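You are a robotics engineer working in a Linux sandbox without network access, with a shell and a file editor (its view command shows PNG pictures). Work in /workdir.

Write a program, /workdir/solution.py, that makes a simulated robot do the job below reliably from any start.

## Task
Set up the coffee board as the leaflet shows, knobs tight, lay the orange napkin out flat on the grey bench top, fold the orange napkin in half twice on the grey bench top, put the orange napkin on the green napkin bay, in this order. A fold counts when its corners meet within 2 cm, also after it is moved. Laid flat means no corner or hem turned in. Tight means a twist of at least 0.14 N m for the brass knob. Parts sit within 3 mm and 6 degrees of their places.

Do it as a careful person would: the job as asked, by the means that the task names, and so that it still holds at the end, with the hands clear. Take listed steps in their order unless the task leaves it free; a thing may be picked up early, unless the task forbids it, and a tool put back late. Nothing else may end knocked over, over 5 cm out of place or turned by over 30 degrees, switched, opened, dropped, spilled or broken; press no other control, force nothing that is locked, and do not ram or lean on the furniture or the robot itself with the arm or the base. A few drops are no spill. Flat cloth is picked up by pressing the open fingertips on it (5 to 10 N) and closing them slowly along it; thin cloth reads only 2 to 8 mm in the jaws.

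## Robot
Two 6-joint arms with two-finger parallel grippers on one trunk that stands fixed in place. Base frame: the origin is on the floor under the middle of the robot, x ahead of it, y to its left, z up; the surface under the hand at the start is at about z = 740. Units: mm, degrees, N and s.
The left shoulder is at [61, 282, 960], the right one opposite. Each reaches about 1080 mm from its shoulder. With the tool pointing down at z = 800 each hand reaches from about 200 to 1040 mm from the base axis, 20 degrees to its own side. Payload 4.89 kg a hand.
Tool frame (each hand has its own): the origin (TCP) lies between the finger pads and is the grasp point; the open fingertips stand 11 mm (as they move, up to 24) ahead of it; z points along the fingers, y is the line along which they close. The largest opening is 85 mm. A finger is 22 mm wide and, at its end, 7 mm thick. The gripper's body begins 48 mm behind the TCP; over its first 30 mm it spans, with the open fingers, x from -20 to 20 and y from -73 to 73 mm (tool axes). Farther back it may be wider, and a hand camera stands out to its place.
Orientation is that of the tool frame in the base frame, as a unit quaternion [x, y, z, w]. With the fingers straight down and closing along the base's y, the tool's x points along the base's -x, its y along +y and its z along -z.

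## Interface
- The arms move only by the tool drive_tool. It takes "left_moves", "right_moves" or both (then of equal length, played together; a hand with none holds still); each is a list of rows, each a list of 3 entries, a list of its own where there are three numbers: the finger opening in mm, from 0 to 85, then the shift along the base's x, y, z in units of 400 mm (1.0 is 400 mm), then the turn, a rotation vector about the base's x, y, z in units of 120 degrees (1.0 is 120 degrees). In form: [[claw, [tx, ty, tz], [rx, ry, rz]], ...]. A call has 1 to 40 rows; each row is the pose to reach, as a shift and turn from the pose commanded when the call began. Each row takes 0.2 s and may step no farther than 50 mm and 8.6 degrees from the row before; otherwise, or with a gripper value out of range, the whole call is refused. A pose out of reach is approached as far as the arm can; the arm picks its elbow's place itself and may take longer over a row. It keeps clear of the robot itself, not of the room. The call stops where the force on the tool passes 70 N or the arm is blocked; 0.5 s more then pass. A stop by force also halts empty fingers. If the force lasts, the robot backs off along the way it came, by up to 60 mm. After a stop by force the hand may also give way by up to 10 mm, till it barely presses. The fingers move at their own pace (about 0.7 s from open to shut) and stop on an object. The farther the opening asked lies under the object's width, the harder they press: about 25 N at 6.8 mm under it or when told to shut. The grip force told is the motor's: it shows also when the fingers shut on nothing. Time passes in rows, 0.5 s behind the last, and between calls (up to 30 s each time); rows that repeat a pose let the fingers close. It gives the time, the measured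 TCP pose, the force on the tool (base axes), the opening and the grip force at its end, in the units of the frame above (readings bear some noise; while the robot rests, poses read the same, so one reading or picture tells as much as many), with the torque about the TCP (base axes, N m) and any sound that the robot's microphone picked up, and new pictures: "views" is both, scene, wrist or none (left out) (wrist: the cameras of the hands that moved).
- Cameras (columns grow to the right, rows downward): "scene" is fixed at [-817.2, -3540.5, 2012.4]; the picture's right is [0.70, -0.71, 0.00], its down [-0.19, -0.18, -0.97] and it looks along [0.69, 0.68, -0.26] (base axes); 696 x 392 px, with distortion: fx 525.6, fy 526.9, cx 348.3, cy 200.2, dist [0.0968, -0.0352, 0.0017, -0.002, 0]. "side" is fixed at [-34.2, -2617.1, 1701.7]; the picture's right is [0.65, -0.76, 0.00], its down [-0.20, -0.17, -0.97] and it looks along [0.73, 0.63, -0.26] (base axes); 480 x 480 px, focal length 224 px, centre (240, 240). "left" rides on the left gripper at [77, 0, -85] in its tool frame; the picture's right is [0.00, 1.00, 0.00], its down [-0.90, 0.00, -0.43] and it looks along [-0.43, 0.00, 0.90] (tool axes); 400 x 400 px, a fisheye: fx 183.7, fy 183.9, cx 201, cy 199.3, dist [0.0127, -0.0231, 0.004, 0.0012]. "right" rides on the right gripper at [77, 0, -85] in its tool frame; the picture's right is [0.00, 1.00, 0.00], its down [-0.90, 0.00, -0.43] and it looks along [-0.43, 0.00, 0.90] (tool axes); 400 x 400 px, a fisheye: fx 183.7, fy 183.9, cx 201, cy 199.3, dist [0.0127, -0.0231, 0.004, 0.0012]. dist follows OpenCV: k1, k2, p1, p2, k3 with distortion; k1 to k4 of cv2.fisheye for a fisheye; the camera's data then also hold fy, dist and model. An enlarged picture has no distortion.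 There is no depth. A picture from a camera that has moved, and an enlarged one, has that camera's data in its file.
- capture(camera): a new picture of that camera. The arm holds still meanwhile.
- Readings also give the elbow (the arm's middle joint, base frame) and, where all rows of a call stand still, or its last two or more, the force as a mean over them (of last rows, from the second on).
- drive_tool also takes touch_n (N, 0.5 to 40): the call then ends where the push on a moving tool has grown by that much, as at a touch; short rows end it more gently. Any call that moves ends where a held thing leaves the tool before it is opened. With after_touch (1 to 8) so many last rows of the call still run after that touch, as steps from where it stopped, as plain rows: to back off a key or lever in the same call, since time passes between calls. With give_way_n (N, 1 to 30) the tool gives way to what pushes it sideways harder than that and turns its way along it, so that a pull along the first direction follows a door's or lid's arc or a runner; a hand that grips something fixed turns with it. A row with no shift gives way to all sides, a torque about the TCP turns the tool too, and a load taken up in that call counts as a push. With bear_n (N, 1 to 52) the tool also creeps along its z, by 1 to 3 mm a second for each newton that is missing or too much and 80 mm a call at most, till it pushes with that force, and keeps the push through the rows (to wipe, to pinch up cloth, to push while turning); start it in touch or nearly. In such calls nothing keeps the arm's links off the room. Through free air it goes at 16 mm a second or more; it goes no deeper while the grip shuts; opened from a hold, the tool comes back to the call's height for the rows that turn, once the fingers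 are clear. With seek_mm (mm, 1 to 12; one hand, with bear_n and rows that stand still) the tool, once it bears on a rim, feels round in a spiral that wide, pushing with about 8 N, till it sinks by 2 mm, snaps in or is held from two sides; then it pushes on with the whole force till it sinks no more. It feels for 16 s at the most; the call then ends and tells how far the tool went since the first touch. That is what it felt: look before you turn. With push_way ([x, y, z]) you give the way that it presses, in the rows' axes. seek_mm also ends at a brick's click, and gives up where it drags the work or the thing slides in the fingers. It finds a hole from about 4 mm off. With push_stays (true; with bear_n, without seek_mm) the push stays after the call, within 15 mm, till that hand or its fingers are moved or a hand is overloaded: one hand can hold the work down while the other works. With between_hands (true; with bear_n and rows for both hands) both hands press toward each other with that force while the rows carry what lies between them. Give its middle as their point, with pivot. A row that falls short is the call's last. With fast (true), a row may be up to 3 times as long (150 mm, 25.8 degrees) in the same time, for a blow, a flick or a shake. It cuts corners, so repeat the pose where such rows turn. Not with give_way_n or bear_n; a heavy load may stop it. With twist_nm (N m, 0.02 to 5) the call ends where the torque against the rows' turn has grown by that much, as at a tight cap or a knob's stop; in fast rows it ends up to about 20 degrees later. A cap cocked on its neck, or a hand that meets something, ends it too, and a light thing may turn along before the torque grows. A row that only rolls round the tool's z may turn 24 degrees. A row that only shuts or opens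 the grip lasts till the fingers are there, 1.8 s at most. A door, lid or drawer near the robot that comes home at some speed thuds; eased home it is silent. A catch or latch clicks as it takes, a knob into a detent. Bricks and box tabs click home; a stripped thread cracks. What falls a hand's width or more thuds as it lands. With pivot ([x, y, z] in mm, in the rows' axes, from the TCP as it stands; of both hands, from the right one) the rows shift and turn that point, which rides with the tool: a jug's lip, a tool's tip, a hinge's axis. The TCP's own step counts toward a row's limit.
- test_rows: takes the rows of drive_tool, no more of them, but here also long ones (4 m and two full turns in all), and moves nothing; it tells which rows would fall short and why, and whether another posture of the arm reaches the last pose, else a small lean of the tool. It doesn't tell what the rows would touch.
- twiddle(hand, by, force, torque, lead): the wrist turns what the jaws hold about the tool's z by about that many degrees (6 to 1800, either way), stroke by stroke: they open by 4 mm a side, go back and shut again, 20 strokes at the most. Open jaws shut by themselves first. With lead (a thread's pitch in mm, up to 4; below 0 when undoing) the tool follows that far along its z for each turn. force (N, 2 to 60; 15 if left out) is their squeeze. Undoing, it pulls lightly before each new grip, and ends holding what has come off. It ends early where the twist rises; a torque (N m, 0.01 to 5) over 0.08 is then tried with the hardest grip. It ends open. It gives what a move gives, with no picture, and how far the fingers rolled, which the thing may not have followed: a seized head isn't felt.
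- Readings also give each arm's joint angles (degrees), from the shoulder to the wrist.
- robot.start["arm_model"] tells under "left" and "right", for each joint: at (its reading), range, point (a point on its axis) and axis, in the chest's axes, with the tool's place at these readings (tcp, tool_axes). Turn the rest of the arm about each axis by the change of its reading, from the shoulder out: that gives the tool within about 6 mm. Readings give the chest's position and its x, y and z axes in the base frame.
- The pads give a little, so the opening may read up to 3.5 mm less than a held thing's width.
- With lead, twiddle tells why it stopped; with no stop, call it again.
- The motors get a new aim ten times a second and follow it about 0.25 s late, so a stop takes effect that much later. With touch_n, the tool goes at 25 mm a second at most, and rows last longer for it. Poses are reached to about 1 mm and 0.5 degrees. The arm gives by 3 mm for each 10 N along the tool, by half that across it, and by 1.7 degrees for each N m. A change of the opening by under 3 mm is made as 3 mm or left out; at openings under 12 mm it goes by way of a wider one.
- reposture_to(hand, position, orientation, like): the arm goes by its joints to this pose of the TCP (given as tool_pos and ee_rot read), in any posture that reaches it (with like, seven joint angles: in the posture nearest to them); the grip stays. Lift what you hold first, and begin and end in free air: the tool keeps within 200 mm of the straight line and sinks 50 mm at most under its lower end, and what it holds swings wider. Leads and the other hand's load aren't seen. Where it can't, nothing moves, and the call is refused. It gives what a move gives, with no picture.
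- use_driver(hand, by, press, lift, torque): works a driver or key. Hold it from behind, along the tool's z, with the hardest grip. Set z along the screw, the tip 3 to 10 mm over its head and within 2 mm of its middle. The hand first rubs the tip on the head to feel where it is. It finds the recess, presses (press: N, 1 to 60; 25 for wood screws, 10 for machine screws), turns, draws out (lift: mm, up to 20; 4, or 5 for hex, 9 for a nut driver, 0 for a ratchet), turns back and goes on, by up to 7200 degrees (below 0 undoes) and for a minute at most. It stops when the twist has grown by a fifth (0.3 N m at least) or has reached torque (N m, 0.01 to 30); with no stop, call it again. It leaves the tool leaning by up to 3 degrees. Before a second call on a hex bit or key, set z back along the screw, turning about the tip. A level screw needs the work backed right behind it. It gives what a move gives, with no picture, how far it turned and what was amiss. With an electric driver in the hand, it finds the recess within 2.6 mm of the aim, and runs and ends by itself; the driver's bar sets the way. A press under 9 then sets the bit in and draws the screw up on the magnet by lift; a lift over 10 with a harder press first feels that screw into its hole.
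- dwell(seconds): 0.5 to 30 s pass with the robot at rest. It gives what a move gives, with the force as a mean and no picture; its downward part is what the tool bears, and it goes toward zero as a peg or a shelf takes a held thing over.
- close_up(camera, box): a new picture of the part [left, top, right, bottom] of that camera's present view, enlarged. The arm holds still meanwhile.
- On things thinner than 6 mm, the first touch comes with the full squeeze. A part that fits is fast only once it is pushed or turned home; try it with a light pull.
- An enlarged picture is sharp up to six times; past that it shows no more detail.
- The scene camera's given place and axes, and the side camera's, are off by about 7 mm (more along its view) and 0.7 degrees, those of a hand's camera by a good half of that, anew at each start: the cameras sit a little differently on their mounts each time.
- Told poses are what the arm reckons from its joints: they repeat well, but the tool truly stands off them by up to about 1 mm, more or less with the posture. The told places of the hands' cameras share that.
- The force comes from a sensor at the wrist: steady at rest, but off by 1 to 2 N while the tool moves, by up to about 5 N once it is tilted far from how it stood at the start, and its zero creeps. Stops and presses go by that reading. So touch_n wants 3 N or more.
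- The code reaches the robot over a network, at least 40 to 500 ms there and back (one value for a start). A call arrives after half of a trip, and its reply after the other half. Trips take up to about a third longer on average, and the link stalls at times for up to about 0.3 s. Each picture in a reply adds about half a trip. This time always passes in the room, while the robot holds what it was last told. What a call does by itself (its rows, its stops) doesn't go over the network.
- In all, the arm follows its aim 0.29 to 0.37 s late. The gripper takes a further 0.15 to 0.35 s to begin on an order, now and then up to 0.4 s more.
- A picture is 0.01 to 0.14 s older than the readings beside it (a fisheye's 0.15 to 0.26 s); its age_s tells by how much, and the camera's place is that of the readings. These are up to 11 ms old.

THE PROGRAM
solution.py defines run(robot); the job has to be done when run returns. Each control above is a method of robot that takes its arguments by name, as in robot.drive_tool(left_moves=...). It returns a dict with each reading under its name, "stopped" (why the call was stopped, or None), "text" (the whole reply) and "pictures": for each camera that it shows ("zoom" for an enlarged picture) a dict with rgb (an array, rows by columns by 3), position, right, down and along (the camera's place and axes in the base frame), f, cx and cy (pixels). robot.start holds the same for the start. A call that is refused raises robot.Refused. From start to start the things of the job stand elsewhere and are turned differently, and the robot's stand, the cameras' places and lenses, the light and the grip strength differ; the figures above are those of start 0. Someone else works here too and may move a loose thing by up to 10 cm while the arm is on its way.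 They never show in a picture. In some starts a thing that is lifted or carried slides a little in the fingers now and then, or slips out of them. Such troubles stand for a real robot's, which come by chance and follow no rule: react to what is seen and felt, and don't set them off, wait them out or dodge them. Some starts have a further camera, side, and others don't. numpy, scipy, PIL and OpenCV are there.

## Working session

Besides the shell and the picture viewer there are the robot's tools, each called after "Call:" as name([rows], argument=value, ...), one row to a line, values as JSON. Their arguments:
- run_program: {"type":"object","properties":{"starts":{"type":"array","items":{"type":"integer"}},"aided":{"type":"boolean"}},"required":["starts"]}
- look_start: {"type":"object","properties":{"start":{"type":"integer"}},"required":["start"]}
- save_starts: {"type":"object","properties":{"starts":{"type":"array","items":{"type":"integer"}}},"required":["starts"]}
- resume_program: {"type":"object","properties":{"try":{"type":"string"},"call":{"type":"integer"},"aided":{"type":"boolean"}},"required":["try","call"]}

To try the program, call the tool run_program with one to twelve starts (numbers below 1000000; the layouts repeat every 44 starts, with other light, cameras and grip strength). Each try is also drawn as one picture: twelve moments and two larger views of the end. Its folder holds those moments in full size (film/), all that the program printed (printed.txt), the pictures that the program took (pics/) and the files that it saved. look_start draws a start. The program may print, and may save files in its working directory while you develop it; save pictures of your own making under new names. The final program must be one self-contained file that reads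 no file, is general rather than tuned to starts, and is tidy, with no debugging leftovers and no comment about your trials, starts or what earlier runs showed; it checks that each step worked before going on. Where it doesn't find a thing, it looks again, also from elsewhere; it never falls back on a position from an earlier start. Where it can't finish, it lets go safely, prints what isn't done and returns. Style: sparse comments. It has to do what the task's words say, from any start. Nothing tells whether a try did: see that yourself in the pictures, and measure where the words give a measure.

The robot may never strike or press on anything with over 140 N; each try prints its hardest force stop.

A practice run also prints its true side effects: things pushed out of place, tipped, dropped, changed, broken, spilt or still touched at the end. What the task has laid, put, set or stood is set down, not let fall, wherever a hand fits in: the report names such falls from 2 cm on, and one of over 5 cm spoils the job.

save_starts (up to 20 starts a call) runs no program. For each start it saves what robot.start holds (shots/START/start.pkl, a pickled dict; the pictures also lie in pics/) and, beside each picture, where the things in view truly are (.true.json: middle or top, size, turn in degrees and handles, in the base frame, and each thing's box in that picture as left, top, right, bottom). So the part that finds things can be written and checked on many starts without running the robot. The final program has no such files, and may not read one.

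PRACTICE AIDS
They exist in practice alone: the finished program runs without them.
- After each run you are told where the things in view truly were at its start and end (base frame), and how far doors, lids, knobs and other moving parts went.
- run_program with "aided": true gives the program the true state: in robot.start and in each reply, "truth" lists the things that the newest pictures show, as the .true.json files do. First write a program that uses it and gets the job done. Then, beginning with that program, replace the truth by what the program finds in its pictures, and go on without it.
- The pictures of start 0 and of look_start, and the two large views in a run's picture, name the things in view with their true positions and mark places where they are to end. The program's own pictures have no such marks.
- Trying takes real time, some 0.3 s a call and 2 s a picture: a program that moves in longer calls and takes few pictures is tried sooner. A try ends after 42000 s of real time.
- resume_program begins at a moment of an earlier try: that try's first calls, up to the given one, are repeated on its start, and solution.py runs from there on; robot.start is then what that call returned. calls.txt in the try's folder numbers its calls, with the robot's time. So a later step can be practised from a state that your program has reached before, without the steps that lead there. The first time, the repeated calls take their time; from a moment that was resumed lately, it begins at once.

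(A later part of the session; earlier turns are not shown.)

```bash
cd /workdir && cat src/d_things.py src/e_scene.py
```

```text
# ---------------------------------------------------------------- the things

class Kind:
    """A kind of thing: its edges, coloured spots, solids (x, y, half x, half y, rounding, top) and grip."""

    def __init__(self, name, edges, spots, solids, period=0, grip=None):
        self.name, self.edges, self.period = name, edges, period
        self.upright, self.fallen, self.leans, self.mark = self, self, (0,), None
        self.spots = {tone: np.array(points, float) for tone, points in spots.items()}
        self.solids = np.array(solids, float)
        self.width, self.depth, self.sides = grip or (None, None, None)
        self.height = self.solids[:, 5].max()
        self.radius = (norm(np.abs(self.solids[:, :2]) + self.solids[:, 2:4]) + self.solids[:, 4]).max()
        self.points = np.concatenate([edge(400 * (way(a) + UP))[::3, 0] for edge in edges for a in (40, 160, 280)])
        half = self.solids[0, 2:4]
        self.discs = (dots(np.linspace(-1, 1, 3) * (half[0] - half[1]), (0,), 0), half[1] * 2 ** 0.5) if half.any() \
            else ([(0, 0, 0)], self.radius)
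        corners = way(np.arange(22.5, 360, 45))[:, :2]
        self.shell = np.array([at(solid[:2] + np.sign(c) * solid[2:4] + 1.08 * solid[4] * c, z)
                               for solid in self.solids for c in corners for z in (0, solid[5])])

    def middle(self, place):
        return place.world(self.height / 2 * UP)

    def hull(self, place, margin=0.0):
        """The modelled edges in the world, spread sideways by a margin."""
        return (place.world(self.points)[:, None] + ring(np.zeros(3), margin, 4 if margin else 1)).reshape(-1, 3)


def pot(name, outer, height, foot, spots, depth):
    edges = [rim(outer, height), rim(outer - 3, height), flank(foot, 2, outer, height - 2), rim(foot, 0, wall=1)]
    return Kind(name, edges, spots, [(0, 0, 0, 0, outer, height)], grip=(2 * outer, depth, None))


def page(s, t):
    """A point of the leaning leaflet, from its lower right corner."""
    return np.array([s, t * np.sin(np.radians(30)), 0.8 + t * np.cos(np.radians(30))])


SOCKETS = [(35, 48), (150, 48)]
WELLS = {"mug": (92.5, 48, 30), "sugar pot": (32, -58, 24), "milk pot": (96, -58, 22), "glass": (158, -58, 19)}
BAY = np.array([-98.0, 0.0, 8.0])

BOARD = Kind("board",
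             [*oblong((195, 100), 16), bar((-9, -88, 16), (-9, 88, 16)),
              *[rim(r, 16, (x, y)) for x, y, r in WELLS.values()],
              *[edge for socket in SOCKETS for edge in oblong((10.4, 10.4), 27, socket)]],
             {"green": dots((-165, -98, -30), (-65, 65), 8), "wood": dots((5, 65, 125, 185), (-90, -10, 90), 16)},
             [(93, 0, 102, 100, 0, 16), (-191, 0, 4, 100, 0, 16), (-98, 95, 90, 5, 0, 16), (-98, -95, 90, 5, 0, 16),
              (-98, 0, 90, 90, 0, 8), *[(x, y, 10.4, 10.4, 0, 27) for x, y in SOCKETS]], 360)
LEAFLET = Kind("leaflet",
               [*[bar(page(-151.7, t), page(-17.2, t)) for t in (0, 10.7, 80)],
                *[bar(page(s, 12), page(s, 78)) for s in (0, -17.2, -88.4, -151.7)]],
               {"green": [page(s, t) for s in (-140, -100) for t in (23, 68)] + [page(-268, 54)],
                "pale": [page(s, t) for s in (-7, -162, -310) for t in (25, 75)]},
               [(-210, 110 + t / 2, 210, 110 - t / 2, 0, (t + 18) * 1.74) for t in range(0, 150, 15)], 360)
HOLDER = Kind("post holder", oblong((50, 25), 24, foot=0),
              {"wood": dots((-43, 0, 43), (-18, 18), 24), "plain": dots((-66, 66), (0,), 24) + [(0, 38, 24), (0, -38, 0)]},
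              [(0, 0, 50, 25, 0, 24)], 180, (50, 6, (0,)))
STUD = [flank(2.9, 121, 2.9, 128), rim(2, 130)]
POST = Kind("post", [*oblong((7, 7), 110, foot=0), flank(2.9, 113, 2.9, 127), rim(2, 130)],
            {"dark": [(0, 0, z) for z in (30, 45, 60, 75, 90, 105)], "brass": [(0, 0, z) for z in (114, 120, 126)]},
            [(0, 0, 7, 7, 0, 110), (0, 0, 0, 0, 3, 130)], 90, (14, 78, (0, 90)))
BRIDGE = Kind("bridge", [*oblong((70, 34), 10), rim(23.2, 10), rim(3.8, 10, (57.5, 0)), rim(3.8, 10, (-57.5, 0))],
              {"brown": dots((-62, -35, 35, 62), (-24, 24), 10), "plain": dots((-8, 8), (0,), 5)},
              [(0, 0, 70, 34, 0, 10)], 180, (68, 1.5, (0,)))
KNOB = Kind("knob", [rim(10.6, 15.5), rim(10.8, 0, wall=1), flank(10.8, 1, 10.8, 13)],
            {"brass": ring(12 * UP, 5, 6), "plain": ring(8 * UP, 20, 6)}, [(0, 0, 0, 0, 11, 17)], 0, (21.5, 3, None))
HANDLE = [np.array(p, float) for p in ((0, -31, 51), (0, -42, 50), (0, -45.7, 44), (0, -45.7, 23))]
MUG = Kind("mug", [rim(29, 60), rim(26, 60), flank(29, 2, 29, 58), rim(29, 0, wall=1),
                   tube(*HANDLE[:2], 2.8), tube(*HANDLE[2:], 2.8)],
           {"red": np.r_[ring(60 * UP, 27.5, 8), dots((0,), (-34, -37, -40, -43, -45), 50)], "plain": ring(60 * UP, 12, 4)},
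           [(0, 0, 0, 0, 29, 60), (0, -38, 0, 9, 3, 52)], 360, (58, 38, (35, 45, 60, 90, 120, 135, 145)))
DRIPPER = Kind("dripper", [rim(37, 62), rim(34, 62), flank(24.5, 34, 35.4, 60), rim(29, 11.5, wall=1)],
               {"pale": np.r_[ring(62 * UP, 35.5, 8), ring(62 * UP, 20, 4)]}, [(0, 0, 0, 0, 37, 62)], 0, (73.5, 48, None))
FILTER = Kind("filter", [rim(38, 44.8), rim(27.4, 44.8), rim(38, 42, wall=1)],
              {"black": ring(45 * UP, 33, 8), "brass": ring(45 * UP, 17, 6)}, [(0, 0, 0, 0, 38, 45)], 0, (76, 36, None))
LID = Kind("lid", [rim(23.9, 10.2), rim(23.9, 6.6, wall=1), flank(7, 12, 7, 22)],
           {"brown": np.r_[ring(10 * UP, 17, 8), [(0, 0, 15)]], "plain": ring(8 * UP, 34, 6)},
           [(0, 0, 0, 0, 24, 11), (0, 0, 0, 0, 7, 24)], 0, (14, 13, None))
SUGAR = pot("sugar pot", 23, 40, 23, {"dim": ring(40 * UP, 12, 6), "plain": ring(40 * UP, 21.5, 8)}, 14)
MILK = pot("milk pot", 21, 55, 21, {"black": ring(55 * UP, 14, 8), "plain": ring(55 * UP, 19.5, 8)}, 28)
GLASS = pot("glass", 21, 62, 18, {"blue": np.r_[ring(62 * UP, 19.5, 8), ring(45 * UP, 9, 4)]}, 36)
COUNTS = {BOARD: 1, LEAFLET: 1, HOLDER: 1, BRIDGE: 1, FILTER: 1, MUG: 1, GLASS: 1, DRIPPER: 1, LID: 1, MILK: 1, SUGAR: 1,
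          KNOB: 2, POST: 2}


def falls(kind, leans, tone, profile, mark):
    """Gives the kind its leans at rest and its look from any side; mark is the circle that tells its ends apart."""
    radii, heights = np.array(profile, float).T
    spots = [ring(z * UP, 0.8 * np.interp(z, heights, radii), 6) for z in kind.height * np.array([0.1, 0.45, 0.8])]
    kind.fallen = Kind(kind.name, [lathe(profile, mark)], {tone: np.concatenate(spots)},
                       [(0, 0, 0, 0, kind.radius, kind.height)], grip=(kind.width, kind.depth + 3, None))
    kind.fallen.upright, kind.leans, kind.mark = kind, leans, mark


falls(KNOB, (0, 86, 180), "gleam", [(10.8, 0.1), (10.8, 15.9)], (3.3, 0))
falls(MUG, (0, 90), "red", [(28.8, 0.2), (28.8, 59.9)], (26.3, 60))
falls(SUGAR, (0, 90), "grey", [(23, 0.5), (23, 39.9)], (19.8, 40))
falls(MILK, (0, 90), "grey", [(21, 0.7), (21, 54.8)], (17.8, 55))
falls(GLASS, (0, 87), "blue", [(17.8, 0.5), (21, 61.8)], (18, 62))
falls(FILTER, (0, 56, 38), "brass", [(10, 0), (28.5, 42), (38, 42), (38, 44.8)], (27.4, 44.8))
falls(DRIPPER, (0, 81, 60), "grey", [(22, 0), (22, 11.5), (29, 11.5), (29, 16), (19, 16), (37, 62)], (34, 62))
POST.fallen = Kind("post", POST.edges, {"dark": [(0, y, z) for y in (-3, 3) for z in range(10, 110, 18)],
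                                        "light": [(0, y, z) for y in (-14, 14) for z in (15, 55, 95)]}, POST.solids, 90)
POST.fallen.upright, POST.leans = POST, (0, 90, 78)
BRIDGE.fallen = Kind("bridge", BRIDGE.edges, {"dark": BRIDGE.spots["brown"]}, BRIDGE.solids, 180, (68, 1.5, (0,)))
BRIDGE.fallen.upright, BRIDGE.leans = BRIDGE, (0, 20, 40)


def resting(kind, lean):
    """The leaning thing's place with its middle over the origin."""
    tipped = Place(np.zeros(3), Rot.from_euler("x" if kind.upright is BRIDGE else "y", lean, degrees=True))
    return Place(-at(kind.middle(tipped), tipped.world(kind.points)[:, 2].min() * (lean > 0)), tipped.rot)


class Chart:
    """One picture laid out on the bench's level, for sweeping a model over it."""

    def __init__(self, view, grid, seen=None):
        self.view, self.grid = view, grid
        points = grid.points(BENCH)
        self.seen = (view.shows(points) if seen is None else seen).astype(np.float32)
        self.tones = view.tones(points)
        slopes = [ndimage.gaussian_filter(self.tones * [1, 0.8, 0.8], (0.8, 0.8, 0), order=order)
                  for order in ((1, 0, 0), (0, 1, 0))]
        across = [np.minimum(norm(slopes[0] * c + slopes[1] * s) / 0.1, 1.5) for c, s, _ in way(np.arange(4) * 45.0)]
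        self.layers = {k: cv2.dilate(np.clip(across[k] - across[k - 2], 0, 1).astype(np.float32), np.ones((3, 3)))
                       * self.seen for k in range(4)}

    def layer(self, key):
        if key not in self.layers:
            self.layers[key] = likeness(self.tones, key).astype(np.float32) * self.seen
        return self.layers[key]

    def sweep(self, keys, offsets, region):
        """The mean of the layers at the offsets, for a thing standing at each cell of the region."""
        eye, total, count = self.view.eye, 0, 0
        for key, offset in zip(keys, offsets):
            scale = (eye[2] - BENCH) / (eye[2] - offset[2])
            row, column = self.grid.cells(eye[:2] + (region.low + offset[:2] - eye[:2]) * scale)
            step = scale * region.pitch / self.grid.pitch
            matrix = np.array([[step, 0, column], [0, step, row]])
            value, seen = [cv2.warpAffine(image, matrix, region.shape[::-1], flags=cv2.WARP_INVERSE_MAP)
                           for image in (self.layer(key), self.seen)]
            total, count = total + value, count + seen
        return total / np.maximum(count, 0.7 * len(offsets))

    def search(self, kind, region, z=BENCH, yaws=None, most=4, lean=0):
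        """The likeliest places of a thing of this kind, best first."""
        if yaws is None:
            yaws = np.arange(0, 360, min(15.0, 800 / kind.height)) if lean % 180 else np.arange(0, kind.period or 1, 15.0)
        rest = resting(kind, lean)
        narrow = max(region.shape) * region.pitch < 100
        eye = self.view.eye - region.place(np.array(region.shape) / 2, 0) if narrow else np.array([0, 0.01, 1e4])
        scores = []
        for yaw in yaws:
            place = Place(z * UP, yaw) * rest
            pairs = place.world(np.concatenate([edge(place.local(eye)) for edge in kind.edges]))
            pairs = pairs[::len(pairs) // 50 + 1]
            flat = (pairs - eye) / (eye[2] - pairs[..., 2:])
            turns = np.round(heading((flat[:, 1] - flat[:, 0]).T) / 45 + 2).astype(int) % 4
            score = 0.1 + self.sweep(turns, pairs[:, 0], region)
            for tone, points in kind.spots.items():
                score = score * (0.1 + 0.9 * self.sweep([tone] * len(points), place.world(points), region))
            scores.append(cv2.GaussianBlur(score, (3, 3), 0))
        best = np.max(scores, 0)
        peaks = np.argwhere(best >= ndimage.maximum_filter(best, int(24 / region.pitch) | 1))
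        peaks = sorted(map(tuple, peaks), key=lambda cell: -best[cell])[:most]
        return [(best[cell], Place(region.place(cell, z), yaws[np.argmax([s[cell] for s in scores])]) * rest) for cell in peaks]


def colouring(kind, place, view):
    """How well the worst of the thing's colours shows."""
    shares = []
    for tone, points in kind.spots.items():
        points = place.world(points)
        seen = view.shows(points)
        shares.append((likeness(view.tones(points), tone) * seen).sum() / max(seen.sum(), 0.5 * len(seen)))
    return min(shares)


# ---------------------------------------------------------------- what stands where

class Thing:
    """A thing in its place; seat is its place on the board once it is fitted, held its place in the hand."""

    def __init__(self, kind, place):
        self.kind, self.place, self.seat, self.held, self.gripped = kind, place, None, None, None
        self.home, self.missed = None, []  # where it stood before it was set aside, and the grips that failed

    def gaps(self, points):
        """Level and upright distances of points from each of the thing's solids."""
        local, solids = self.place.local(points)[..., None, :], self.kind.solids
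        beyond = np.abs(local[..., :2] - solids[:, :2]) - solids[:, 2:4]
        return norm(np.maximum(beyond, 0)) + np.minimum(beyond.max(-1), 0) - solids[:, 4], local[..., 2] - solids[:, 5]

    def silhouette(self, view):
        return cv2.convexHull(np.clip(view.project(self.place.world(self.kind.shell)), -4000, 4000).astype(np.int32))


def body(hand, pos, turn, opening):
    """Points on the underside of the hand and wrist."""
    half, end = opening / 2, tip(opening)
    finger = np.array([(11, half, end), (11, half + 7, end), (11, half + 13, end - 6), (13, half + 14, end - 38),
                       (15, half + 33, end - 47), (15, half + 32, end - 62), (14, 61 + half / 4.5, end - 85)])
    points = [finger * [x, y, 1] for x in (1, 0, -1) for y in (1, -1)]
    points += [dots((-20, 20), (-20, 0, 20), -48), dots((-56, -40, 66, 82), (-15, 0, 15), -84),
               dots((96,), (-14, 14), -105), ring(-102 * UP, 38), ring(-190 * UP, 45, 8)]
    rot = frame(*turn)
    joint, wrist = hand.posture(pos, rot)[3], pos - rot.apply(hand.length * UP)
    shell = np.r_[ring(-35 * UP, 55, 6), [-68 * UP]]
    return np.concatenate([rot.apply(np.concatenate(points)) + pos, joint + shell, (joint + wrist) / 2 + shell])


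def doubt(kind, shift=2.0, turn=3.0, rise=0.0, lean=0.0):
    return [shift, shift, rise, lean, lean, turn if kind.period else 0]


def borne_out(kind, place, view, expected):
    """Whether the picture shows the thing there; colours fade in the hand's shadow, so edges do for a known one."""
    edges, colours = support(kind.edges, place, view), colouring(kind, place, view)
    log('   check', kind.name, place.pos, round(place.yaw, 1), edges, colours)  #dev
    keep(kind.name.replace(' ', '_'), view, (place.pos, place.rot.as_quat()))  #dev
    if kind is LEAFLET:
        return edges > 0.4 and edges + colours > 0.95
    if kind is POST:
        return edges > 0.66
    return edges > 0.61 and (expected or colours > 0.3) or kind is KNOB and min(edges, colours) > 0.44


def by_handle(view, pos):
    """The mug's likely places: turned to where its handle shows redder than what lies to either side."""
    yaws = np.arange(0, 360, 2.0)
    loop = np.array([(r, z) for r in (35, 38, 41) for z in (50.5, 16.5)] + [(44, 48), (44, 19)] + [(45.7, z) for z in range(24, 45, 5)])
    points = pos + loop[:, 1:] * UP + way(yaws - 90)[:, None] * loop[:, :1]
    colours = view.sample(view.project(points)) / view.hand.white
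    red = (colours[..., 0] - colours[..., 1]) / (colours[..., 0] + colours[..., 1] + 0.1)
    climb = (view.eye - points) * ((60 - loop[:, 1]) / (view.eye[2] - points[..., 2]))[..., None]
    seen = view.shows(points) & np.all([norm((points + s * climb - pos)[..., :2]) > 30 for s in np.linspace(0, 1, 6)], 0)
    sides = [np.roll(red, by, 0) for by in (-7, 7)]
    contrast = (np.clip(red - (np.maximum(*sides) + np.mean(sides, 0)) / 2, -0.1, 0.3) * seen).sum(1) / np.maximum(seen.sum(1), 6)
    log('   handle', yaws[contrast.argmax()], contrast.max(), np.sort(contrast[np.abs(wrap(yaws - yaws[contrast.argmax()])) > 15])[-1])  #dev
    return [Place(pos, yaws[contrast.argmax()] + by) for by in (0, -4, 4) if contrast.max() > 0.06]


def pinpoint(hand, kind, guess, reach, expected=False, view=None):
    """The exact place of a thing that should stand near the guess, or None."""
    turns = range(0, 360, 45) if kind is MUG else (0,)
    view = view or close_up(hand, [kind.hull(guess * Place(np.zeros(3), turn), reach / 2 + 3) for turn in turns])
    if guess.lean > 12 or kind.upright is not kind:
        place = fit(kind.edges, guess, [view], [1.5, 1.5, 0.3, 0.5, 0.5, 2], axes=Place(kind.middle(guess)))
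        keep('lying', view, (place.pos, place.rot.as_quat(), kind.name))  #dev
        log('   lying', place.pos - guess.pos, support(kind.edges, place, view))  #dev
        return place if support(kind.edges, place, view) > 0.4 else None
    extent = norm(kind.points[:, :2]).max()
    pitch = max(1.0, extent / 70)
    corners = view.lift(view.project(kind.hull(guess, reach + 14)), BENCH)
    corners = np.clip(corners, guess.pos - 500, guess.pos + 500)
    chart = Chart(view, Grid(corners.min(0), corners.max(0), pitch))
    spread = np.degrees(min(reach / extent, 0.75))
    yaws = guess.yaw + np.linspace(-spread, spread, 9) if kind.period else [guess.yaw]
    _, place = chart.search(kind, Grid.around(guess.pos, reach, pitch), guess.pos[2], yaws, 1)[0]
    slack, reaches = doubt(kind, lean=1.0 * (kind is POST)), np.array([2, 1.2, 0.7, 0.5]) * pitch

    def best(starts):
        return max((fit(kind.edges, start, [view], slack, reaches) for start in starts),
                   key=lambda place: support(kind.edges, place, view), default=None)

    place = best([place, Place(guess.pos, guess.yaw)])
    if kind is MUG:
        place = best(by_handle(view, place.pos))
    if kind is LID and guess.pos[2] > BENCH + 20:
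        slack = doubt(kind, rise=0.5, lean=3)
        place = best([place, guess] + [Place(place.pos + 3 * UP, Rot.from_rotvec(8 * axis, degrees=True))
                                       for axis in ring(np.zeros(3), 1, 6) if guess.lean < 3])
    return place if place and borne_out(kind, place, view, expected) else None


class Scene:
    AREA = Grid((400, -480), (1120, 880), 3.0)

    def __init__(self, bot):
        self.bot, self.things, self.cloth, self.fronts = bot, [], np.zeros((0, 3)), []
        self.napkin, self.hems = None, 0.0  # the napkin's middle, and the way that its loose corners point

    @property
    def front(self):
        if not self.fronts:
            raise Trouble("the bench's front edge was not found")
        return np.median(self.fronts)

    @property
    def centre(self):
        """About the middle of the bench top."""
        return np.array([self.front + 357, self.one(BOARD).place.pos[1] - 200, BENCH])

    def all(self, kind):
        return [thing for thing in self.things if thing.kind.upright is kind]

    def one(self, kind):
        if not self.all(kind):
            raise Trouble(f"the {kind.name} was not found")
        return self.all(kind)[0]

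    def move_board(self, place):
        self.one(BOARD).place = place
        for thing in self.things:
            if thing.seat is not None:
                thing.place = place * thing.seat

    def missing(self):
        return [kind for kind, count in COUNTS.items() if len(self.all(kind)) < count]

    def inside(self, point):
        return any((np.maximum(*thing.gaps(point)) < 0).any() for thing in self.things)

    def room(self, spots, skip=()):
        """Level distance of bench spots from the nearest thing, the napkin and the front edge."""
        gaps = [thing.gaps(spots)[0].min(-1) for thing in self.things if thing not in skip]
        if len(self.cloth):
            gaps.append(norm(spots[..., None, :2] - self.cloth[:, :2]).min(-1) - 12)
        return np.min(gaps + [spots[..., 0] - self.front - 25], 0)

    def room_for(self, thing, spots, yaw):
        """The gap that would be left round the thing if it stood at these spots."""
        centres, radius = thing.kind.discs
        return self.room(spots[..., None, :] + spin(yaw).apply(centres), [thing]).min(-1) - radius

    def crowding(self, points, skip=()):
        """How tight it is for points that come straight down to these places; infinite if they would touch."""
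        if points[:, 2].min() < BENCH + 0.8:
            return np.inf
        cost = 0.0
        for thing in self.things:
            if thing not in skip and norm(thing.place.pos - points[0]) < thing.kind.radius + 380:
                level, upright = thing.gaps(points)
                gap = np.maximum(level, 4 * upright).min()
                cost += np.inf if gap < 2.5 else np.exp(-gap / 8)
        low = points[points[:, 2] < BENCH + 50]
        if len(low) and len(self.cloth):
            cost += 0.4 * np.exp(-norm(low[:, None, :2] - self.cloth[:, :2]).min() / 15)
        return cost

    def headroom(self, points, skip=(), margin=18):
        """By how much the points must be raised to pass over everything near them."""
        need = BENCH + 75 - points[..., 2].min()
        for thing in self.things:
            if thing not in skip:
                level, upright = thing.gaps(points)
                need = max(need, np.where(level < margin, margin - upright, -np.inf).max())
        return need

    def open_to(self, view, points, skip=()):
        """Which points the picture shows, with no known thing before or behind them."""
        hidden = np.zeros(view.rgb.shape[:2], np.uint8)
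        for thing in self.things:
            if thing not in skip:
                cv2.fillConvexPoly(hidden, thing.silhouette(view), 255)
        return view.shows(points) & (view.sample(view.project(points), cv2.dilate(hidden, np.ones((5, 5)))) == 0)

    def note_cloth(self, view):
        """Brings what is known of the napkin's place up to date."""
        grid = Grid(self.AREA.low - 40, (1000, 700), 4.0)
        points = grid.points(BENCH + 4)
        orange = self.open_to(view, points) & (likeness(view.tones(points), "orange") > 0.5)
        labels, _ = ndimage.label(ndimage.binary_opening(orange, iterations=2))
        areas = np.bincount(labels[labels > 0], minlength=1) * grid.pitch ** 2
        kept = self.cloth[~self.open_to(view, self.cloth)] if len(self.cloth) else self.cloth
        self.cloth = np.r_[kept, points[::3, ::3][(areas[labels] > 3000)[::3, ::3]]]

    def note_front(self, view):
        """Finds the bench's front edge: the first long straight edge on the way to the robot."""
        xs, ys = np.arange(380.0, 580, 2), np.arange(-200.0, 200, 8) + view.eye[1]
        best = []
        for slope in np.linspace(-0.08, 0.08, 9):
            points = np.stack(np.broadcast_arrays(xs[:, None] + slope * (ys - ys.mean()), ys, BENCH), -1)
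            step = norm(ndimage.gaussian_filter1d(view.tones(points), 1.0, axis=0, order=1))
            sharp = step - ndimage.median_filter(step, (11, 1)) > 0.012
            best.append((sharp & view.shows(points)).sum(1) / np.maximum(view.shows(points).sum(1), 25))
        share = np.max(best, 0)
        lines = xs[share > 0.75]
        if len(lines):
            self.fronts.append(lines[lines > lines.max() - 10].mean())

    def taken(self, kind, place, view):
        """Whether a likely place is merely a known thing, or a drawing on the leaflet."""
        for thing in self.things:
            if kind is LEAFLET:
                if thing.kind is BOARD and thing.place.local(place.pos)[1] < 105:
                    return True
            elif thing.kind is LEAFLET:
                if cv2.pointPolygonTest(thing.silhouette(view), view.project(place.pos).tolist(), False) > 0:
                    return True
            elif thing.gaps(place.pos)[0].min() < 5 and not (thing.kind is HOLDER and place.pos[2] > BENCH + 3):
                return True
        return False

    def scan(self, hand, kinds=COUNTS):
        """Looks for whatever is still missing in what the hand's camera sees now."""
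        view = picture(hand)
        if hand.white is None:
            balance(view)
        keep('scan', view)  #dev
        chart = Chart(view, Grid(self.AREA.low - 40, (1300, 930), 2.0))
        for kind in [kind for kind in self.missing() if kind in kinds]:
            yaws = np.arange(-115, -64, 5.0) if kind in (BOARD, LEAFLET) else [0.0] if kind is POST else None
            found = chart.search(kind, self.AREA, yaws=yaws, most=8)
            if kind is POST:
                found = [(1, holder.place * Place((x, 0, 6))) for holder in self.all(HOLDER) for x in (-28, 28)] + found
            found = [place for score, place in found if score > 0.15 and not self.taken(kind, place, view)]
            for guess in found[:COUNTS[kind] + 1 + 2 * (kind is POST)]:
                if kind in self.missing() and not self.taken(kind, guess, view) and view.shows(kind.hull(guess)).mean() > 0.6:
                    place = pinpoint(hand, kind, guess, 6 if guess.pos[2] > BENCH else 14)
                    if place is not None and not self.taken(kind, place, view):
                        self.things.append(Thing(kind, place))
        self.note_cloth(view)
        if hand.mount.any():
            self.note_front(view)
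```

```bash
cd /workdir && cat src/g_board.py
```

```text
# ---------------------------------------------------------------- handling rigid parts

def clearing(kind):
    """The opening with which the fingers pass the thing."""
    return min(85.0, kind.width + 14)


def holds(hand, kind):
    return hand.claw < kind.width and abs(hand.width - kind.width + 1.0) < 3.5


def tool(hand):
    return Place(hand.pos, hand.rot)


def grip_point(scene, kind, place, turn):
    inset = min(15.0, (kind.height - kind.depth) / 2)
    pos = place.world((kind.depth + inset) * UP) - frame(*turn).apply((tip(kind.width) - inset) * UP)
    lean, floor = np.radians(abs(turn[1])), BENCH + 1.5
    if place.lean > 12 and kind.width > 30 and lean < 0.1 and scene.one(BOARD).gaps(pos)[0].min() < kind.width / 2 + 22:
        floor = BENCH + 16.8  # it has rolled up to the board, and one finger must stay above that
    if place.lean > 12 and scene.one(BOARD).gaps(pos)[0].min() < 0:
        floor = BENCH + (9.5 if scene.one(BOARD).gaps(pos)[0][:4].min() > kind.width / 2 + 22 else 16.8)
    if place.lean > 12 and (norm((scene.cloth - pos)[:, :2]) < kind.width / 2 + 20).any():
        floor = max(floor, kind.hull(place)[:, 2].min() + 5)
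    return at(pos, max(pos[2], floor + tip(kind.width) * np.cos(lean) + 11 * np.sin(lean)))


def grips(scene, hand, thing, place, tilts=(0,), spare=12):
    """The ways in which the hand can hold the thing at this place, as (cost, side, turn, tilt against its axis)."""
    kind, ways = thing.kind, []
    facing = place.yaw if kind.period or place.lean < 1 else heading(place.axis)
    for side, flip, tilt in itertools.product(kind.sides or range(0, 180, 15), (0, 180), tilts):
        yaw = wrap(facing + side + flip)
        turn, askew = (yaw, wrap(tilt + place.tilt(yaw))), abs(place.axis @ way(yaw + 90))
        if kind is BRIDGE.fallen and askew > 0.1 and not tilt:
            turn, askew = turn_of(place.rot * frame(flip)), 0.0
        pos = grip_point(scene, kind, place, turn)
        if askew < (0.4 if kind.width < 60 else 0.1) and abs(turn[1]) < 53 and hand.reaches(pos, turn, spare) and hand.reaches(pos + 70 * UP, turn, 1):
            cost = scene.crowding(body(hand, pos, turn, clearing(kind)), [thing])
            cost += sum(norm(wrap(np.subtract(turn[:2], miss[:2]))) < 12 for miss in thing.missed if place is thing.place)
            if cost < np.inf:
                ways.append((cost + abs(turn[1]) / 150 + (yaw / 600) ** 2 + 20 * askew ** 2, side + flip, turn, tilt))
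    return ways


def pairing(kind, takes, puts):
    """The cheapest way to take and put with one grip, as (cost, turn to take, turn to put)."""
    pairs = [(take[0] + put[0], take[2], put[2]) for take in takes for put in puts
             if take[3] == put[3] and (not kind.period or abs(wrap(take[1] - put[1], kind.period)) < 1)]
    return min(pairs, default=(np.inf,))


def free_spots(scene, thing, hand, yaw):
    """Bare spots of the bench where the hand could stand the thing, the near and roomy first."""
    spots = Grid((scene.front + 50, -300), (900, 760), 20).points(BENCH).reshape(-1, 3)
    room = scene.room_for(thing, spots, yaw)
    order = np.argsort(norm(spots - thing.place.pos) / 25 - np.minimum(room, 50))
    return [spots[k] for k in order if room[k] > 6 and hand.reaches(spots[k] + 100 * UP, (0, 0), 30)]


def cheapest(options):
    best = min(options, key=lambda option: option[0], default=[np.inf])
    return best[1:] if best[0] < np.inf else None


def route(scene, thing, goal):
    """The grips, hand and place for the next leg; a thing beyond one hand's reach goes by a free spot on the bench."""
    kind, hands, tilts = thing.kind, scene.bot.hands, (0, 15, -15, 30, -30, 42, -42)
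    puts = {hand: grips(scene, hand, thing, goal, spare=25) for hand in hands}
    options = [(*pairing(kind, grips(scene, hand, thing, thing.place), puts[hand]), hand, goal) for hand in hands]
    for hand in hands if min(option[0] for option in options) > 1.6 else ():
        takes = grips(scene, hand, thing, thing.place, tilts)
        leaning, tried = {take[3] for take in sorted(takes)[:8]}, []
        if takes and kind is not KNOB:
            cost, *turns = pairing(kind, takes, grips(scene, hand, thing, goal, tilts[1:5], 25))
            options.append((cost + 1.0, *turns, hand, goal))
        for spot in free_spots(scene, thing, hand, goal.yaw) if takes else ():
            rest = Place(spot, goal.yaw)
            if len(tried) < 5 and all(norm(spot - other) > 35 for other in tried):
                onward = min(pairing(kind, grips(scene, last, thing, rest, spare=25), puts[last])[0] for last in hands)
                if onward < np.inf:
                    cost, *turns = pairing(kind, takes, grips(scene, hand, thing, rest, leaning))
                    options.append((cost + onward + (2.5 if kind is POST else 0.6), *turns, hand, rest))
                    tried.append(spot)
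    return cheapest(options)


def righting(scene, thing, goal):
    """The grips, hand and place that stand a fallen thing up, or else lay it where that can be done."""
    kind, options = thing.kind, []
    standing, lying = (np.outer((1, -1), tilts).ravel() for tilts in ((15, 30, 38, 45, 52), (70, 90, 110, 133)))
    for hand in scene.bot.hands:
        takes, spots = grips(scene, hand, thing, thing.place, [0, *standing, *lying]), []
        for spot in free_spots(scene, thing, hand, goal.yaw) if takes else ():
            spots += [spot] * (len(spots) < 6 and all(norm(spot - other) > 70 for other in spots))
        rests = [(0, Place(spot, goal.yaw)) for spot in spots] + [(-2, goal)] * (kind is POST)
        for spot, yaw, lean in itertools.product(spots, (90, -90), kind.upright.leans[1:2]):
            rest = Place(spot, yaw) * resting(kind, lean)
            if scene.room(kind.hull(rest), [thing]).min() > 5:
                rests += [(3 + min(grips(scene, hand, thing, rest, standing), default=[np.inf])[0], rest)]
        for extra, rest in rests:
            cost, *turns = pairing(kind, takes, grips(scene, hand, thing, rest, {take[3] for take in takes}, 25))
            options.append((cost + extra + norm(rest.pos - thing.place.pos) / 1500, *turns, hand, rest))
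    return cheapest(options)


def lower(hand, goal, turn, step=5.0, touch=5.0):
    """Down to the goal, ending early at a touch; tells how much of the way is left."""
    if "left the tool" in (hand.go((goal, turn), step=step, touch_n=touch)["stopped"] or ""):
        raise Trouble("the held thing slipped out")
    return hand.pos[2] - goal[2]


def take(scene, hand, thing, turn):
    """Looks at the thing from just above, grips and lifts it; False where it has to be planned anew."""
    kind = thing.kind
    pos, rise = grip_point(scene, kind, thing.place, turn), kind.height - kind.depth + 32
    back = -frame(*turn).apply(UP) if turn[2:] else UP
    travel(scene, hand, pos + rise * back, turn, 85)
    place = pinpoint(hand, kind, thing.place, 8, True)
    if place is None:
        refind(scene, thing)
        return False
    log(' seen', kind.name, place.pos, 'moved', place.pos - thing.place.pos, versus(scene.bot, kind.name, place))  #dev
    turned = wrap(place.yaw - thing.place.yaw) if kind.period else 0.0
    moved, thing.place = norm(place.pos - thing.place.pos), place
    if moved > 4 or abs(turned) > 8:
        return False
    turn = (turn[0] + turned, *turn[1:])
    pos = grip_point(scene, kind, place, turn)
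    guarded(hand.go((pos + (rise - 22) * back, turn, clearing(kind)), (None,), (None,)))
    if lower(hand, pos, turn) < 2.5:
        hand.grip(max(kind.width - 8, 0))
    log(' gripped', kind.name, hand.width, hand.pos - pos, hand.force, scene.bot.now[hand.name + '_grasp_force'])  #dev
    if not holds(hand, kind):
        thing.missed.append(turn)
        withdraw(hand, kind)
        return False
    thing.held = tool(hand).inverse() * place
    axis = thing.held.rot.apply(UP)
    thing.held = Place(thing.held.pos * [1, 0, 1], Rot.from_rotvec(np.cross(axis, axis * [1, 0, 1])) * thing.held.rot)
    thing.gripped = thing.held
    guarded(hand.go((hand.pos + 28 * UP,), step=10))
    return True


def withdraw(hand, kind):
    hand.grip(clearing(kind))
    guarded(hand.go((hand.pos + (kind.height - kind.depth + 32) * UP,), (None, None, 85), (None,), (None,), step=20))


def check_hold(hand, thing):
    """Measures how the thing sits in the fingers now, for it may have slid down in them."""
    kind, first, last = thing.kind, tool(hand) * thing.gripped, tool(hand) * thing.held
    if not holds(hand, kind):
        raise Trouble(f"the {kind.name} slipped out")
    view = close_up(hand, np.r_[kind.hull(last, 6), kind.hull(last) - 12 * UP, kind.hull(last) + 4 * UP])
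    starts = [Place(first.pos - by * UP, first.rot) for by in range(-9 * (kind is POST), 19, 3)] + [last]
    slack, axes = [0.7, 0.5, 1.2, 1, 1.2, 3 * (kind is MUG)], tool(hand)
    if kind is LID:
        # Held by its short knob, it tips between the pads where its plug meets the rim.
        slack, axes = [0.15, 0.3, 1.2, 0.3, 2.5, 0], tool(hand) * Place((tip(kind.width) - 5) * UP)
        starts += [axes * Place(np.zeros(3), Rot.from_euler("y", by, degrees=True)) * axes.inverse() * last for by in (-9, -5, 5, 9)]
    places = [fit(kind.edges, start, [view], slack, (2, 1.2, 0.7, 0.5), axes) for start in starts]
    thing.place = max(places, key=lambda place: support(kind.edges, place, view) - norm(place.pos - last.pos) / 200)
    keep('held_' + kind.name.replace(' ', '_'), view, (thing.place.pos, thing.place.rot.as_quat()))  #dev
    log(' held', kind.name, hand.width, 'change', thing.place.pos - first.pos, (thing.place.rot * first.rot.inv()).as_rotvec(degrees=True), support(kind.edges, thing.place, view), versus(hand.bot, kind.name, thing.place))  #dev
    thing.held = tool(hand).inverse() * thing.place


def aim(thing, goal, yaw):
    """The tool pose, near this yaw, that brings the held thing level onto the goal."""
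    axis = thing.held.rot.apply(UP)
    tilt = wrap(np.degrees(np.arctan2(-axis[0], -axis[2])) + goal.tilt(yaw))
    if thing.kind.period:
        yaw += wrap(goal.yaw - Place(np.zeros(3), frame(yaw, tilt) * thing.held.rot).yaw, thing.kind.period)
    return goal.pos - frame(yaw, tilt).apply(thing.held.pos), (yaw, tilt)


def hover(scene, hand, thing, goal, yaw, height):
    pos, turn = aim(thing, goal, yaw)
    travel(scene, hand, pos + height * UP, turn, load=thing)
    check_hold(hand, thing)


def descend(hand, thing, goal, entry):
    """Lets the held thing down until it bears; tells how far above the goal it then stands."""
    pos, turn = aim(thing, goal, hand.turn[0])
    level = max(hand.pos[2] + 3, pos[2] + entry + 3)
    guarded(hand.go((at(hand.pos, level),), (at(pos, level), turn), (None,)))
    if level < pos[2] + entry + 6 or lower(hand, pos + (entry + 4) * UP, turn) < 2:
        for _ in range(3):
            if entry and norm((hand.pos - pos)[:2]) > 0.25:
                hand.shift(at(pos - hand.pos, 0), 2)
        lower(hand, pos - 5 * UP, turn, 0.8 if entry in range(1, 20) else 1.5, 3.5)
    if hand.pos[2] - pos[2] > entry + 2 or thing.kind is LID:
        check_hold(hand, thing)
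    thing.place = tool(hand) * thing.held
    log(' down', thing.kind.name, thing.place.pos - goal.pos, hand.force, versus(hand.bot, thing.kind.name, thing.place))  #dev
    return thing.place.pos[2] - goal.pos[2]


def hemmed_in(hand):
    """Whether the held thing meets a wall on either side, as it does in its socket."""
    across, forces = hand.rot.apply([0, 1, 0]), []
    hand.shift(3 * UP, 2)
    for by in (2, -4, 2):
        hand.shift(by * across, 3)
        hand.shift([0, 0, 0], 2)
        forces.append(hand.force @ across)
    hand.shift(-2 * UP, 2)
    log(' hemmed', np.array(forces))  #dev
    return abs(forces[1] - forces[0]) > 2


def set_down(scene, hand, thing, rest, yaw):
    """Stands the held thing on a bare spot of the bench."""
    for _ in range(4):
        hover(scene, hand, thing, rest, yaw, 40)
        scene.note_cloth(picture(hand))
        if scene.room_for(thing, rest.pos, rest.yaw) > 0:
            if descend(hand, thing, rest, 0) < 3:
                if rest.lean < 1:
                    thing.kind, thing.place = thing.kind.upright, Place(at(thing.place.pos, BENCH), thing.place.yaw)
                return withdraw(hand, thing.kind)
            scene.cloth = np.r_[scene.cloth, [rest.pos]]
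        rest, yaw = next_spot(scene, hand, thing), hand.turn[0]
    raise Lost(f"there is no bare spot for the {thing.kind.name}")


def next_spot(scene, hand, thing):
    for spot in free_spots(scene, thing, hand, thing.place.yaw):
        rest = Place(spot, thing.place.yaw)
        pos, turn = aim(thing, rest, hand.turn[0])
        if hand.reaches(pos, turn) and scene.crowding(body(hand, pos, turn, clearing(thing.kind)), [thing]) < 1:
            return rest
    raise Lost(f"there is no bare spot for the {thing.kind.name}")


def check_board(scene, hand):
    """Where the board lies as seen from the hand's present pose."""
    board = scene.one(BOARD)
    view = close_up(hand, board.place.world(dots((-15, 200), (-105, 105), 16)))
    place = fit(BOARD.edges, board.place, [view], doubt(BOARD, 2, 1, 1, 0.2), (5, 3, 2, 1.2, 0.8, 0.5))
    keep('board', view, (place.pos, place.rot.as_quat()))  #dev
    log(' board', place.pos - board.place.pos, place.yaw - board.place.yaw, place.lean, support(BOARD.edges, place, view))  #dev
    if support(BOARD.edges, place, view) < 0.35:
        return None
    place = Place(at(place.pos, BENCH), place.yaw)
    if norm(place.pos - board.place.pos) > 1.5:
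        scene.move_board(place)
    return place


def offset_of(hand, edges, place):
    """How far a part that is to take another stands off its place on the board."""
    points = place.world(np.concatenate([edge(place.local(hand.pos)) for edge in edges])[:, 0])
    view = close_up(hand, points[:, None] + ring(np.zeros(3), 12, 4))
    starts = [Place(place.pos + shift, place.rot) for shift in (np.zeros(3), *ring(np.zeros(3), 1.8, 6))]
    found = max((fit(edges, start, [view], [1.5, 1.5, 0, 0, 0, 0], (1.5, 1, 0.7, 0.5)) for start in starts),
                key=lambda found: support(edges, found, view) - norm(found.pos - place.pos) / 40)
    keep('guide', view, (found.pos, found.rot.as_quat()))  #dev
    log(' guide', found.pos - place.pos, support(edges, found, view))  #dev
    return (found.pos - place.pos) * (support(edges, found, view) > 0.5)


def insert(scene, hand, thing, seat, yaw, entry, guide):
    """Carries the held thing over its seat and feels for the way in; tells whether it went home."""
    kind = thing.kind
    pecks = sorted(dots(range(-3, 4), range(-2, 3), 0), key=lambda peck: np.hypot(peck[0], 1.6 * peck[1]))
    for attempt in range(4):
        hover(scene, hand, thing, scene.one(BOARD).place * seat, yaw, entry + 32)
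        board, yaw = check_board(scene, hand), hand.turn[0]
        if board is None:
            return False
        goal = board * seat
        if guide is not None:
            goal.pos += offset_of(hand, STUD if guide.kind is POST else guide.kind.edges, board * guide.seat)
        for peck in [pecks[max(attempt - 1, 0)]] if kind is KNOB else pecks[:11 + 8 * attempt]:
            nudge = spin(yaw).apply(peck) * (0.8 if kind in (POST, LID) else 1.3)
            left = descend(hand, thing, Place(goal.pos + nudge, goal.rot), entry)
            if kind is LID and thing.place.lean > 3.5:
                continue
            if left < np.clip(entry / 2 - 1.5, 2, 10) and (kind is not POST or hemmed_in(hand)):
                log(' in', kind.name, attempt, peck)  #dev
                return True
            if not entry / 2 < left < entry + 3:
                break
        if kind is KNOB:
            # It may have caught the thread, and would then pull the post out.
            guarded(hand.go((None, (yaw + 60, hand.turn[1]))))
        if abs(hand.turn[1]) > 35:
            break
    return False


def screw_down(hand):
    """Turns a knob that sits on its stud until it is tight."""
    for _ in range(7):
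        reply = hand.bot.call("twiddle", hand=hand.name, by=1800, force=20, torque=0.2, lead=1.0)
        hand.claw, hand.turn[0] = hand.width, heading(hand.rot.apply([-1, 0, 0]))
        log(' twiddle', reply['stopped'], reply.get('fingers rolled'), hand.pos, reply.get('sound'))  #dev
        said = reply["stopped"] or ""
        twist = re.search(r"about (\d+\.\d+) N m", said)
        if "torque asked for" in said or twist and float(twist[1]) > 0.165:
            return
        if "nothing" in said:
            raise Trouble("the knob came off its stud")
    print("Not confirmed: one knob did not reach the full twist.")


def sits_right(scene, hand, thing, goal):
    """Looks at a part that has been let go, if need be from more sides; a cocked lid can seem level from one."""
    kind, proofs = thing.kind, 0
    thing.place = goal
    for swing in (0, 80, -160):
        if swing:
            turn = (hand.turn[0] + swing, 0)
            travel(scene, hand, within_reach(hand, goal.pos + (kind.height + 70) * UP, turn), turn, 85)
        place = pinpoint(hand, kind, goal, 5, True)
        if place is not None:
            log(' after', kind.name, place.pos - goal.pos, wrap(place.yaw - goal.yaw, kind.period or 1), versus(scene.bot, kind.name, goal))  #dev
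            thing.place = place
            proofs += norm(place.pos - goal.pos) < 2.6 and abs(wrap(place.yaw - goal.yaw, kind.period or 1)) < 5 and place.lean < 4
            if proofs > (kind is LID):
                return True
            if place.lean > 7:
                break
    return False


def relocate(scene, thing, rests):
    """Stands a thing on the handiest of these places."""
    kind, tilts = thing.kind.upright, (0, 15, 30)
    for _ in range(6):
        takes = {hand: grips(scene, hand, thing, thing.place, tilts) for hand in scene.bot.hands}
        plan = cheapest([(*pairing(kind, takes[hand], grips(scene, hand, thing, rest, tilts)), hand, rest)
                         for hand in scene.bot.hands for rest in rests])
        if plan is None:
            break
        taking, putting, hand, rest = plan
        try:
            park(scene, hand.other)
            if take(scene, hand, thing, taking):
                thing.home = thing.home or thing.place
                set_down(scene, hand, thing, rest, putting[0])
                thing.place = pinpoint(hand, kind, thing.place, 8, True) or thing.place
                log('relocated', kind.name, thing.place.pos, thing.place.yaw, 'for', rest.pos, rest.yaw, 'from', thing.home.pos, thing.home.yaw)  #dev
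                if norm(thing.place.pos - rest.pos) < 15:
                    return
        except Trouble:
            log(' trouble', why())  #dev
            make_safe(scene, hand, thing, rest)
    raise Lost(f"the {kind.name} could not be moved")


def make_room(scene, thing):
    """Stands the nearest loose part farther off, so that the fingers can get at the thing."""
    hull, fast = thing.kind.hull(thing.place), [BOARD, LEAFLET, POST] + [HOLDER] * (thing.kind is POST)
    loose = [other for other in scene.things if other is not thing and other.seat is None
             and other.kind not in fast and other.gaps(hull)[0].min() < 50]
    if not loose:
        raise Lost(f"neither hand can get at the {thing.kind.name}")
    other = min(loose, key=lambda other: other.gaps(hull)[0].min() - other.kind.height / 4)
    spots = free_spots(scene, other, scene.bot.hands[int(other.place.pos[1] < 60)], other.place.yaw)
    log('make room', other.kind.name)  #dev
    relocate(scene, other, [Place(spot, other.place.yaw) for spot in spots if norm(spot - hull).min() > 110][:12:3])


def install(scene, thing, seat, entry, guide=None, final=None):
    """Brings one part to its seat on the board; entry is how deep it goes in, guide the part that takes it."""
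    kind, hand, upset = thing.kind.upright, scene.bot.left, False
    for _ in range(14):
        try:
            goal = scene.one(BOARD).place * seat
            if upset and make_safe(scene, hand, thing, goal) and kind is not KNOB:
                thing.seat = seat
                return
            upset = False
            plan = (righting if thing.kind is not kind or thing.place.lean > 12 else route)(scene, thing, goal)
            if plan is None:
                make_room(scene, thing)
                continue
            taking, putting, hand, rest = plan
            log('route', kind.name, hand.name, np.array(taking), np.array(putting), 'relay' if rest is not goal else '', rest.pos, round(rest.lean))  #dev
            park(scene, hand.other)
            if not take(scene, hand, thing, taking):
                continue
            if rest is not goal:
                set_down(scene, hand, thing, rest, putting[0])
            elif not insert(scene, hand, thing, seat, putting[0], entry, guide):
                set_down(scene, hand, thing, next_spot(scene, hand, thing), hand.turn[0])
                recheck_board(scene, hand)
            else:
                if kind is KNOB:
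                    screw_down(hand)
                withdraw(hand, kind)
                board = check_board(scene, hand) or scene.one(BOARD).place
                if sits_right(scene, hand, thing, board * (final or seat)) or kind is KNOB:
                    thing.seat = final or seat
                    return
        except Trouble:
            log(' trouble', why(), hand.width, hand.pos, [x for x in true(scene.bot, {v: k for k, v in _NM.items()}[kind.name])])  #dev
            upset = True
    raise Lost(f"the {kind.name} could not be put in its place")


def make_safe(scene, hand, thing, goal):
    """After a mishap: stands down what the hand still holds and gets clear; tells whether the thing fell into its place."""
    hand.turn[0] = heading(hand.rot.apply([0, 1, 0])) - 90
    if thing.held is not None and holds(hand, thing.kind):
        thing.place = tool(hand) * thing.held
        set_down(scene, hand, thing, next_spot(scene, hand, thing), hand.turn[0])
    else:
        back = at(thing.place.pos - hand.pos, 0)
        astray = hand.claw < thing.kind.width and norm(back) > 25
        withdraw(hand, thing.kind)
        if norm((hand.pos - goal.pos)[:2]) < 25 and thing.kind is thing.kind.upright:
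            return sits_right(scene, hand, thing, goal)
        if astray:
            thing.place = Place(at(hand.pos + unit(back) * min(norm(back) / 2, 120), BENCH))
            refind(scene, thing)
    return False


def recheck_board(scene, hand):
    """Finds the board anew, and moves its parts along with it."""
    board = scene.one(BOARD)
    look_over(scene, hand, board.place.pos - [60, 0, 0])
    chart = Chart(picture(hand), Grid.around(board.place.pos, 380, 2.0))
    _, guess = chart.search(BOARD, Grid.around(board.place.pos, 120, 3.0), yaws=board.place.yaw + np.arange(-12, 13, 3.0))[0]
    view = close_up(hand, np.r_[BOARD.hull(guess, 15), BOARD.hull(board.place)])
    places = [fit(BOARD.edges, start, [view], doubt(BOARD, 6), (7, 5, 3, 2, 1.2, 0.8)) for start in (guess, board.place)]
    place = max(places, key=lambda place: support(BOARD.edges, place, view))
    log(' recheck', guess.pos - board.place.pos, place.pos - board.place.pos, place.yaw - board.place.yaw, support(BOARD.edges, place, view))  #dev
    if support(BOARD.edges, place, view) > 0.4:
        scene.move_board(place)


def set_up_board(scene):
    """The leaflet's steps: posts, mug, bridge, knobs, dripper, filter, the three pots, the lid."""
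    def seat(xy, z):
        return Place(at(xy, z))

    posts = sorted(scene.all(POST), key=lambda post: -post.place.pos[1])
    for post, socket in zip(posts, SOCKETS):
        install(scene, post, seat(socket, 8), 19)
    install(scene, scene.one(MUG), seat(WELLS["mug"], 8), 8)
    install(scene, scene.one(BRIDGE), seat(WELLS["mug"], 118), 20)
    for knob, post, socket in zip(scene.all(KNOB), posts, SOCKETS):
        install(scene, knob, seat(socket, 134.4), 4, post, seat(socket, 128))
    install(scene, scene.one(DRIPPER), seat(WELLS["mug"], 116.5), 12, scene.one(BRIDGE))
    install(scene, scene.one(FILTER), seat(WELLS["mug"], 136), 42)
    for kind in (SUGAR, MILK, GLASS):
        install(scene, scene.one(kind), seat(WELLS[kind.name], 8), 8)
    install(scene, scene.one(LID), seat(WELLS["sugar pot"], 41.7), 7, scene.one(SUGAR))
```

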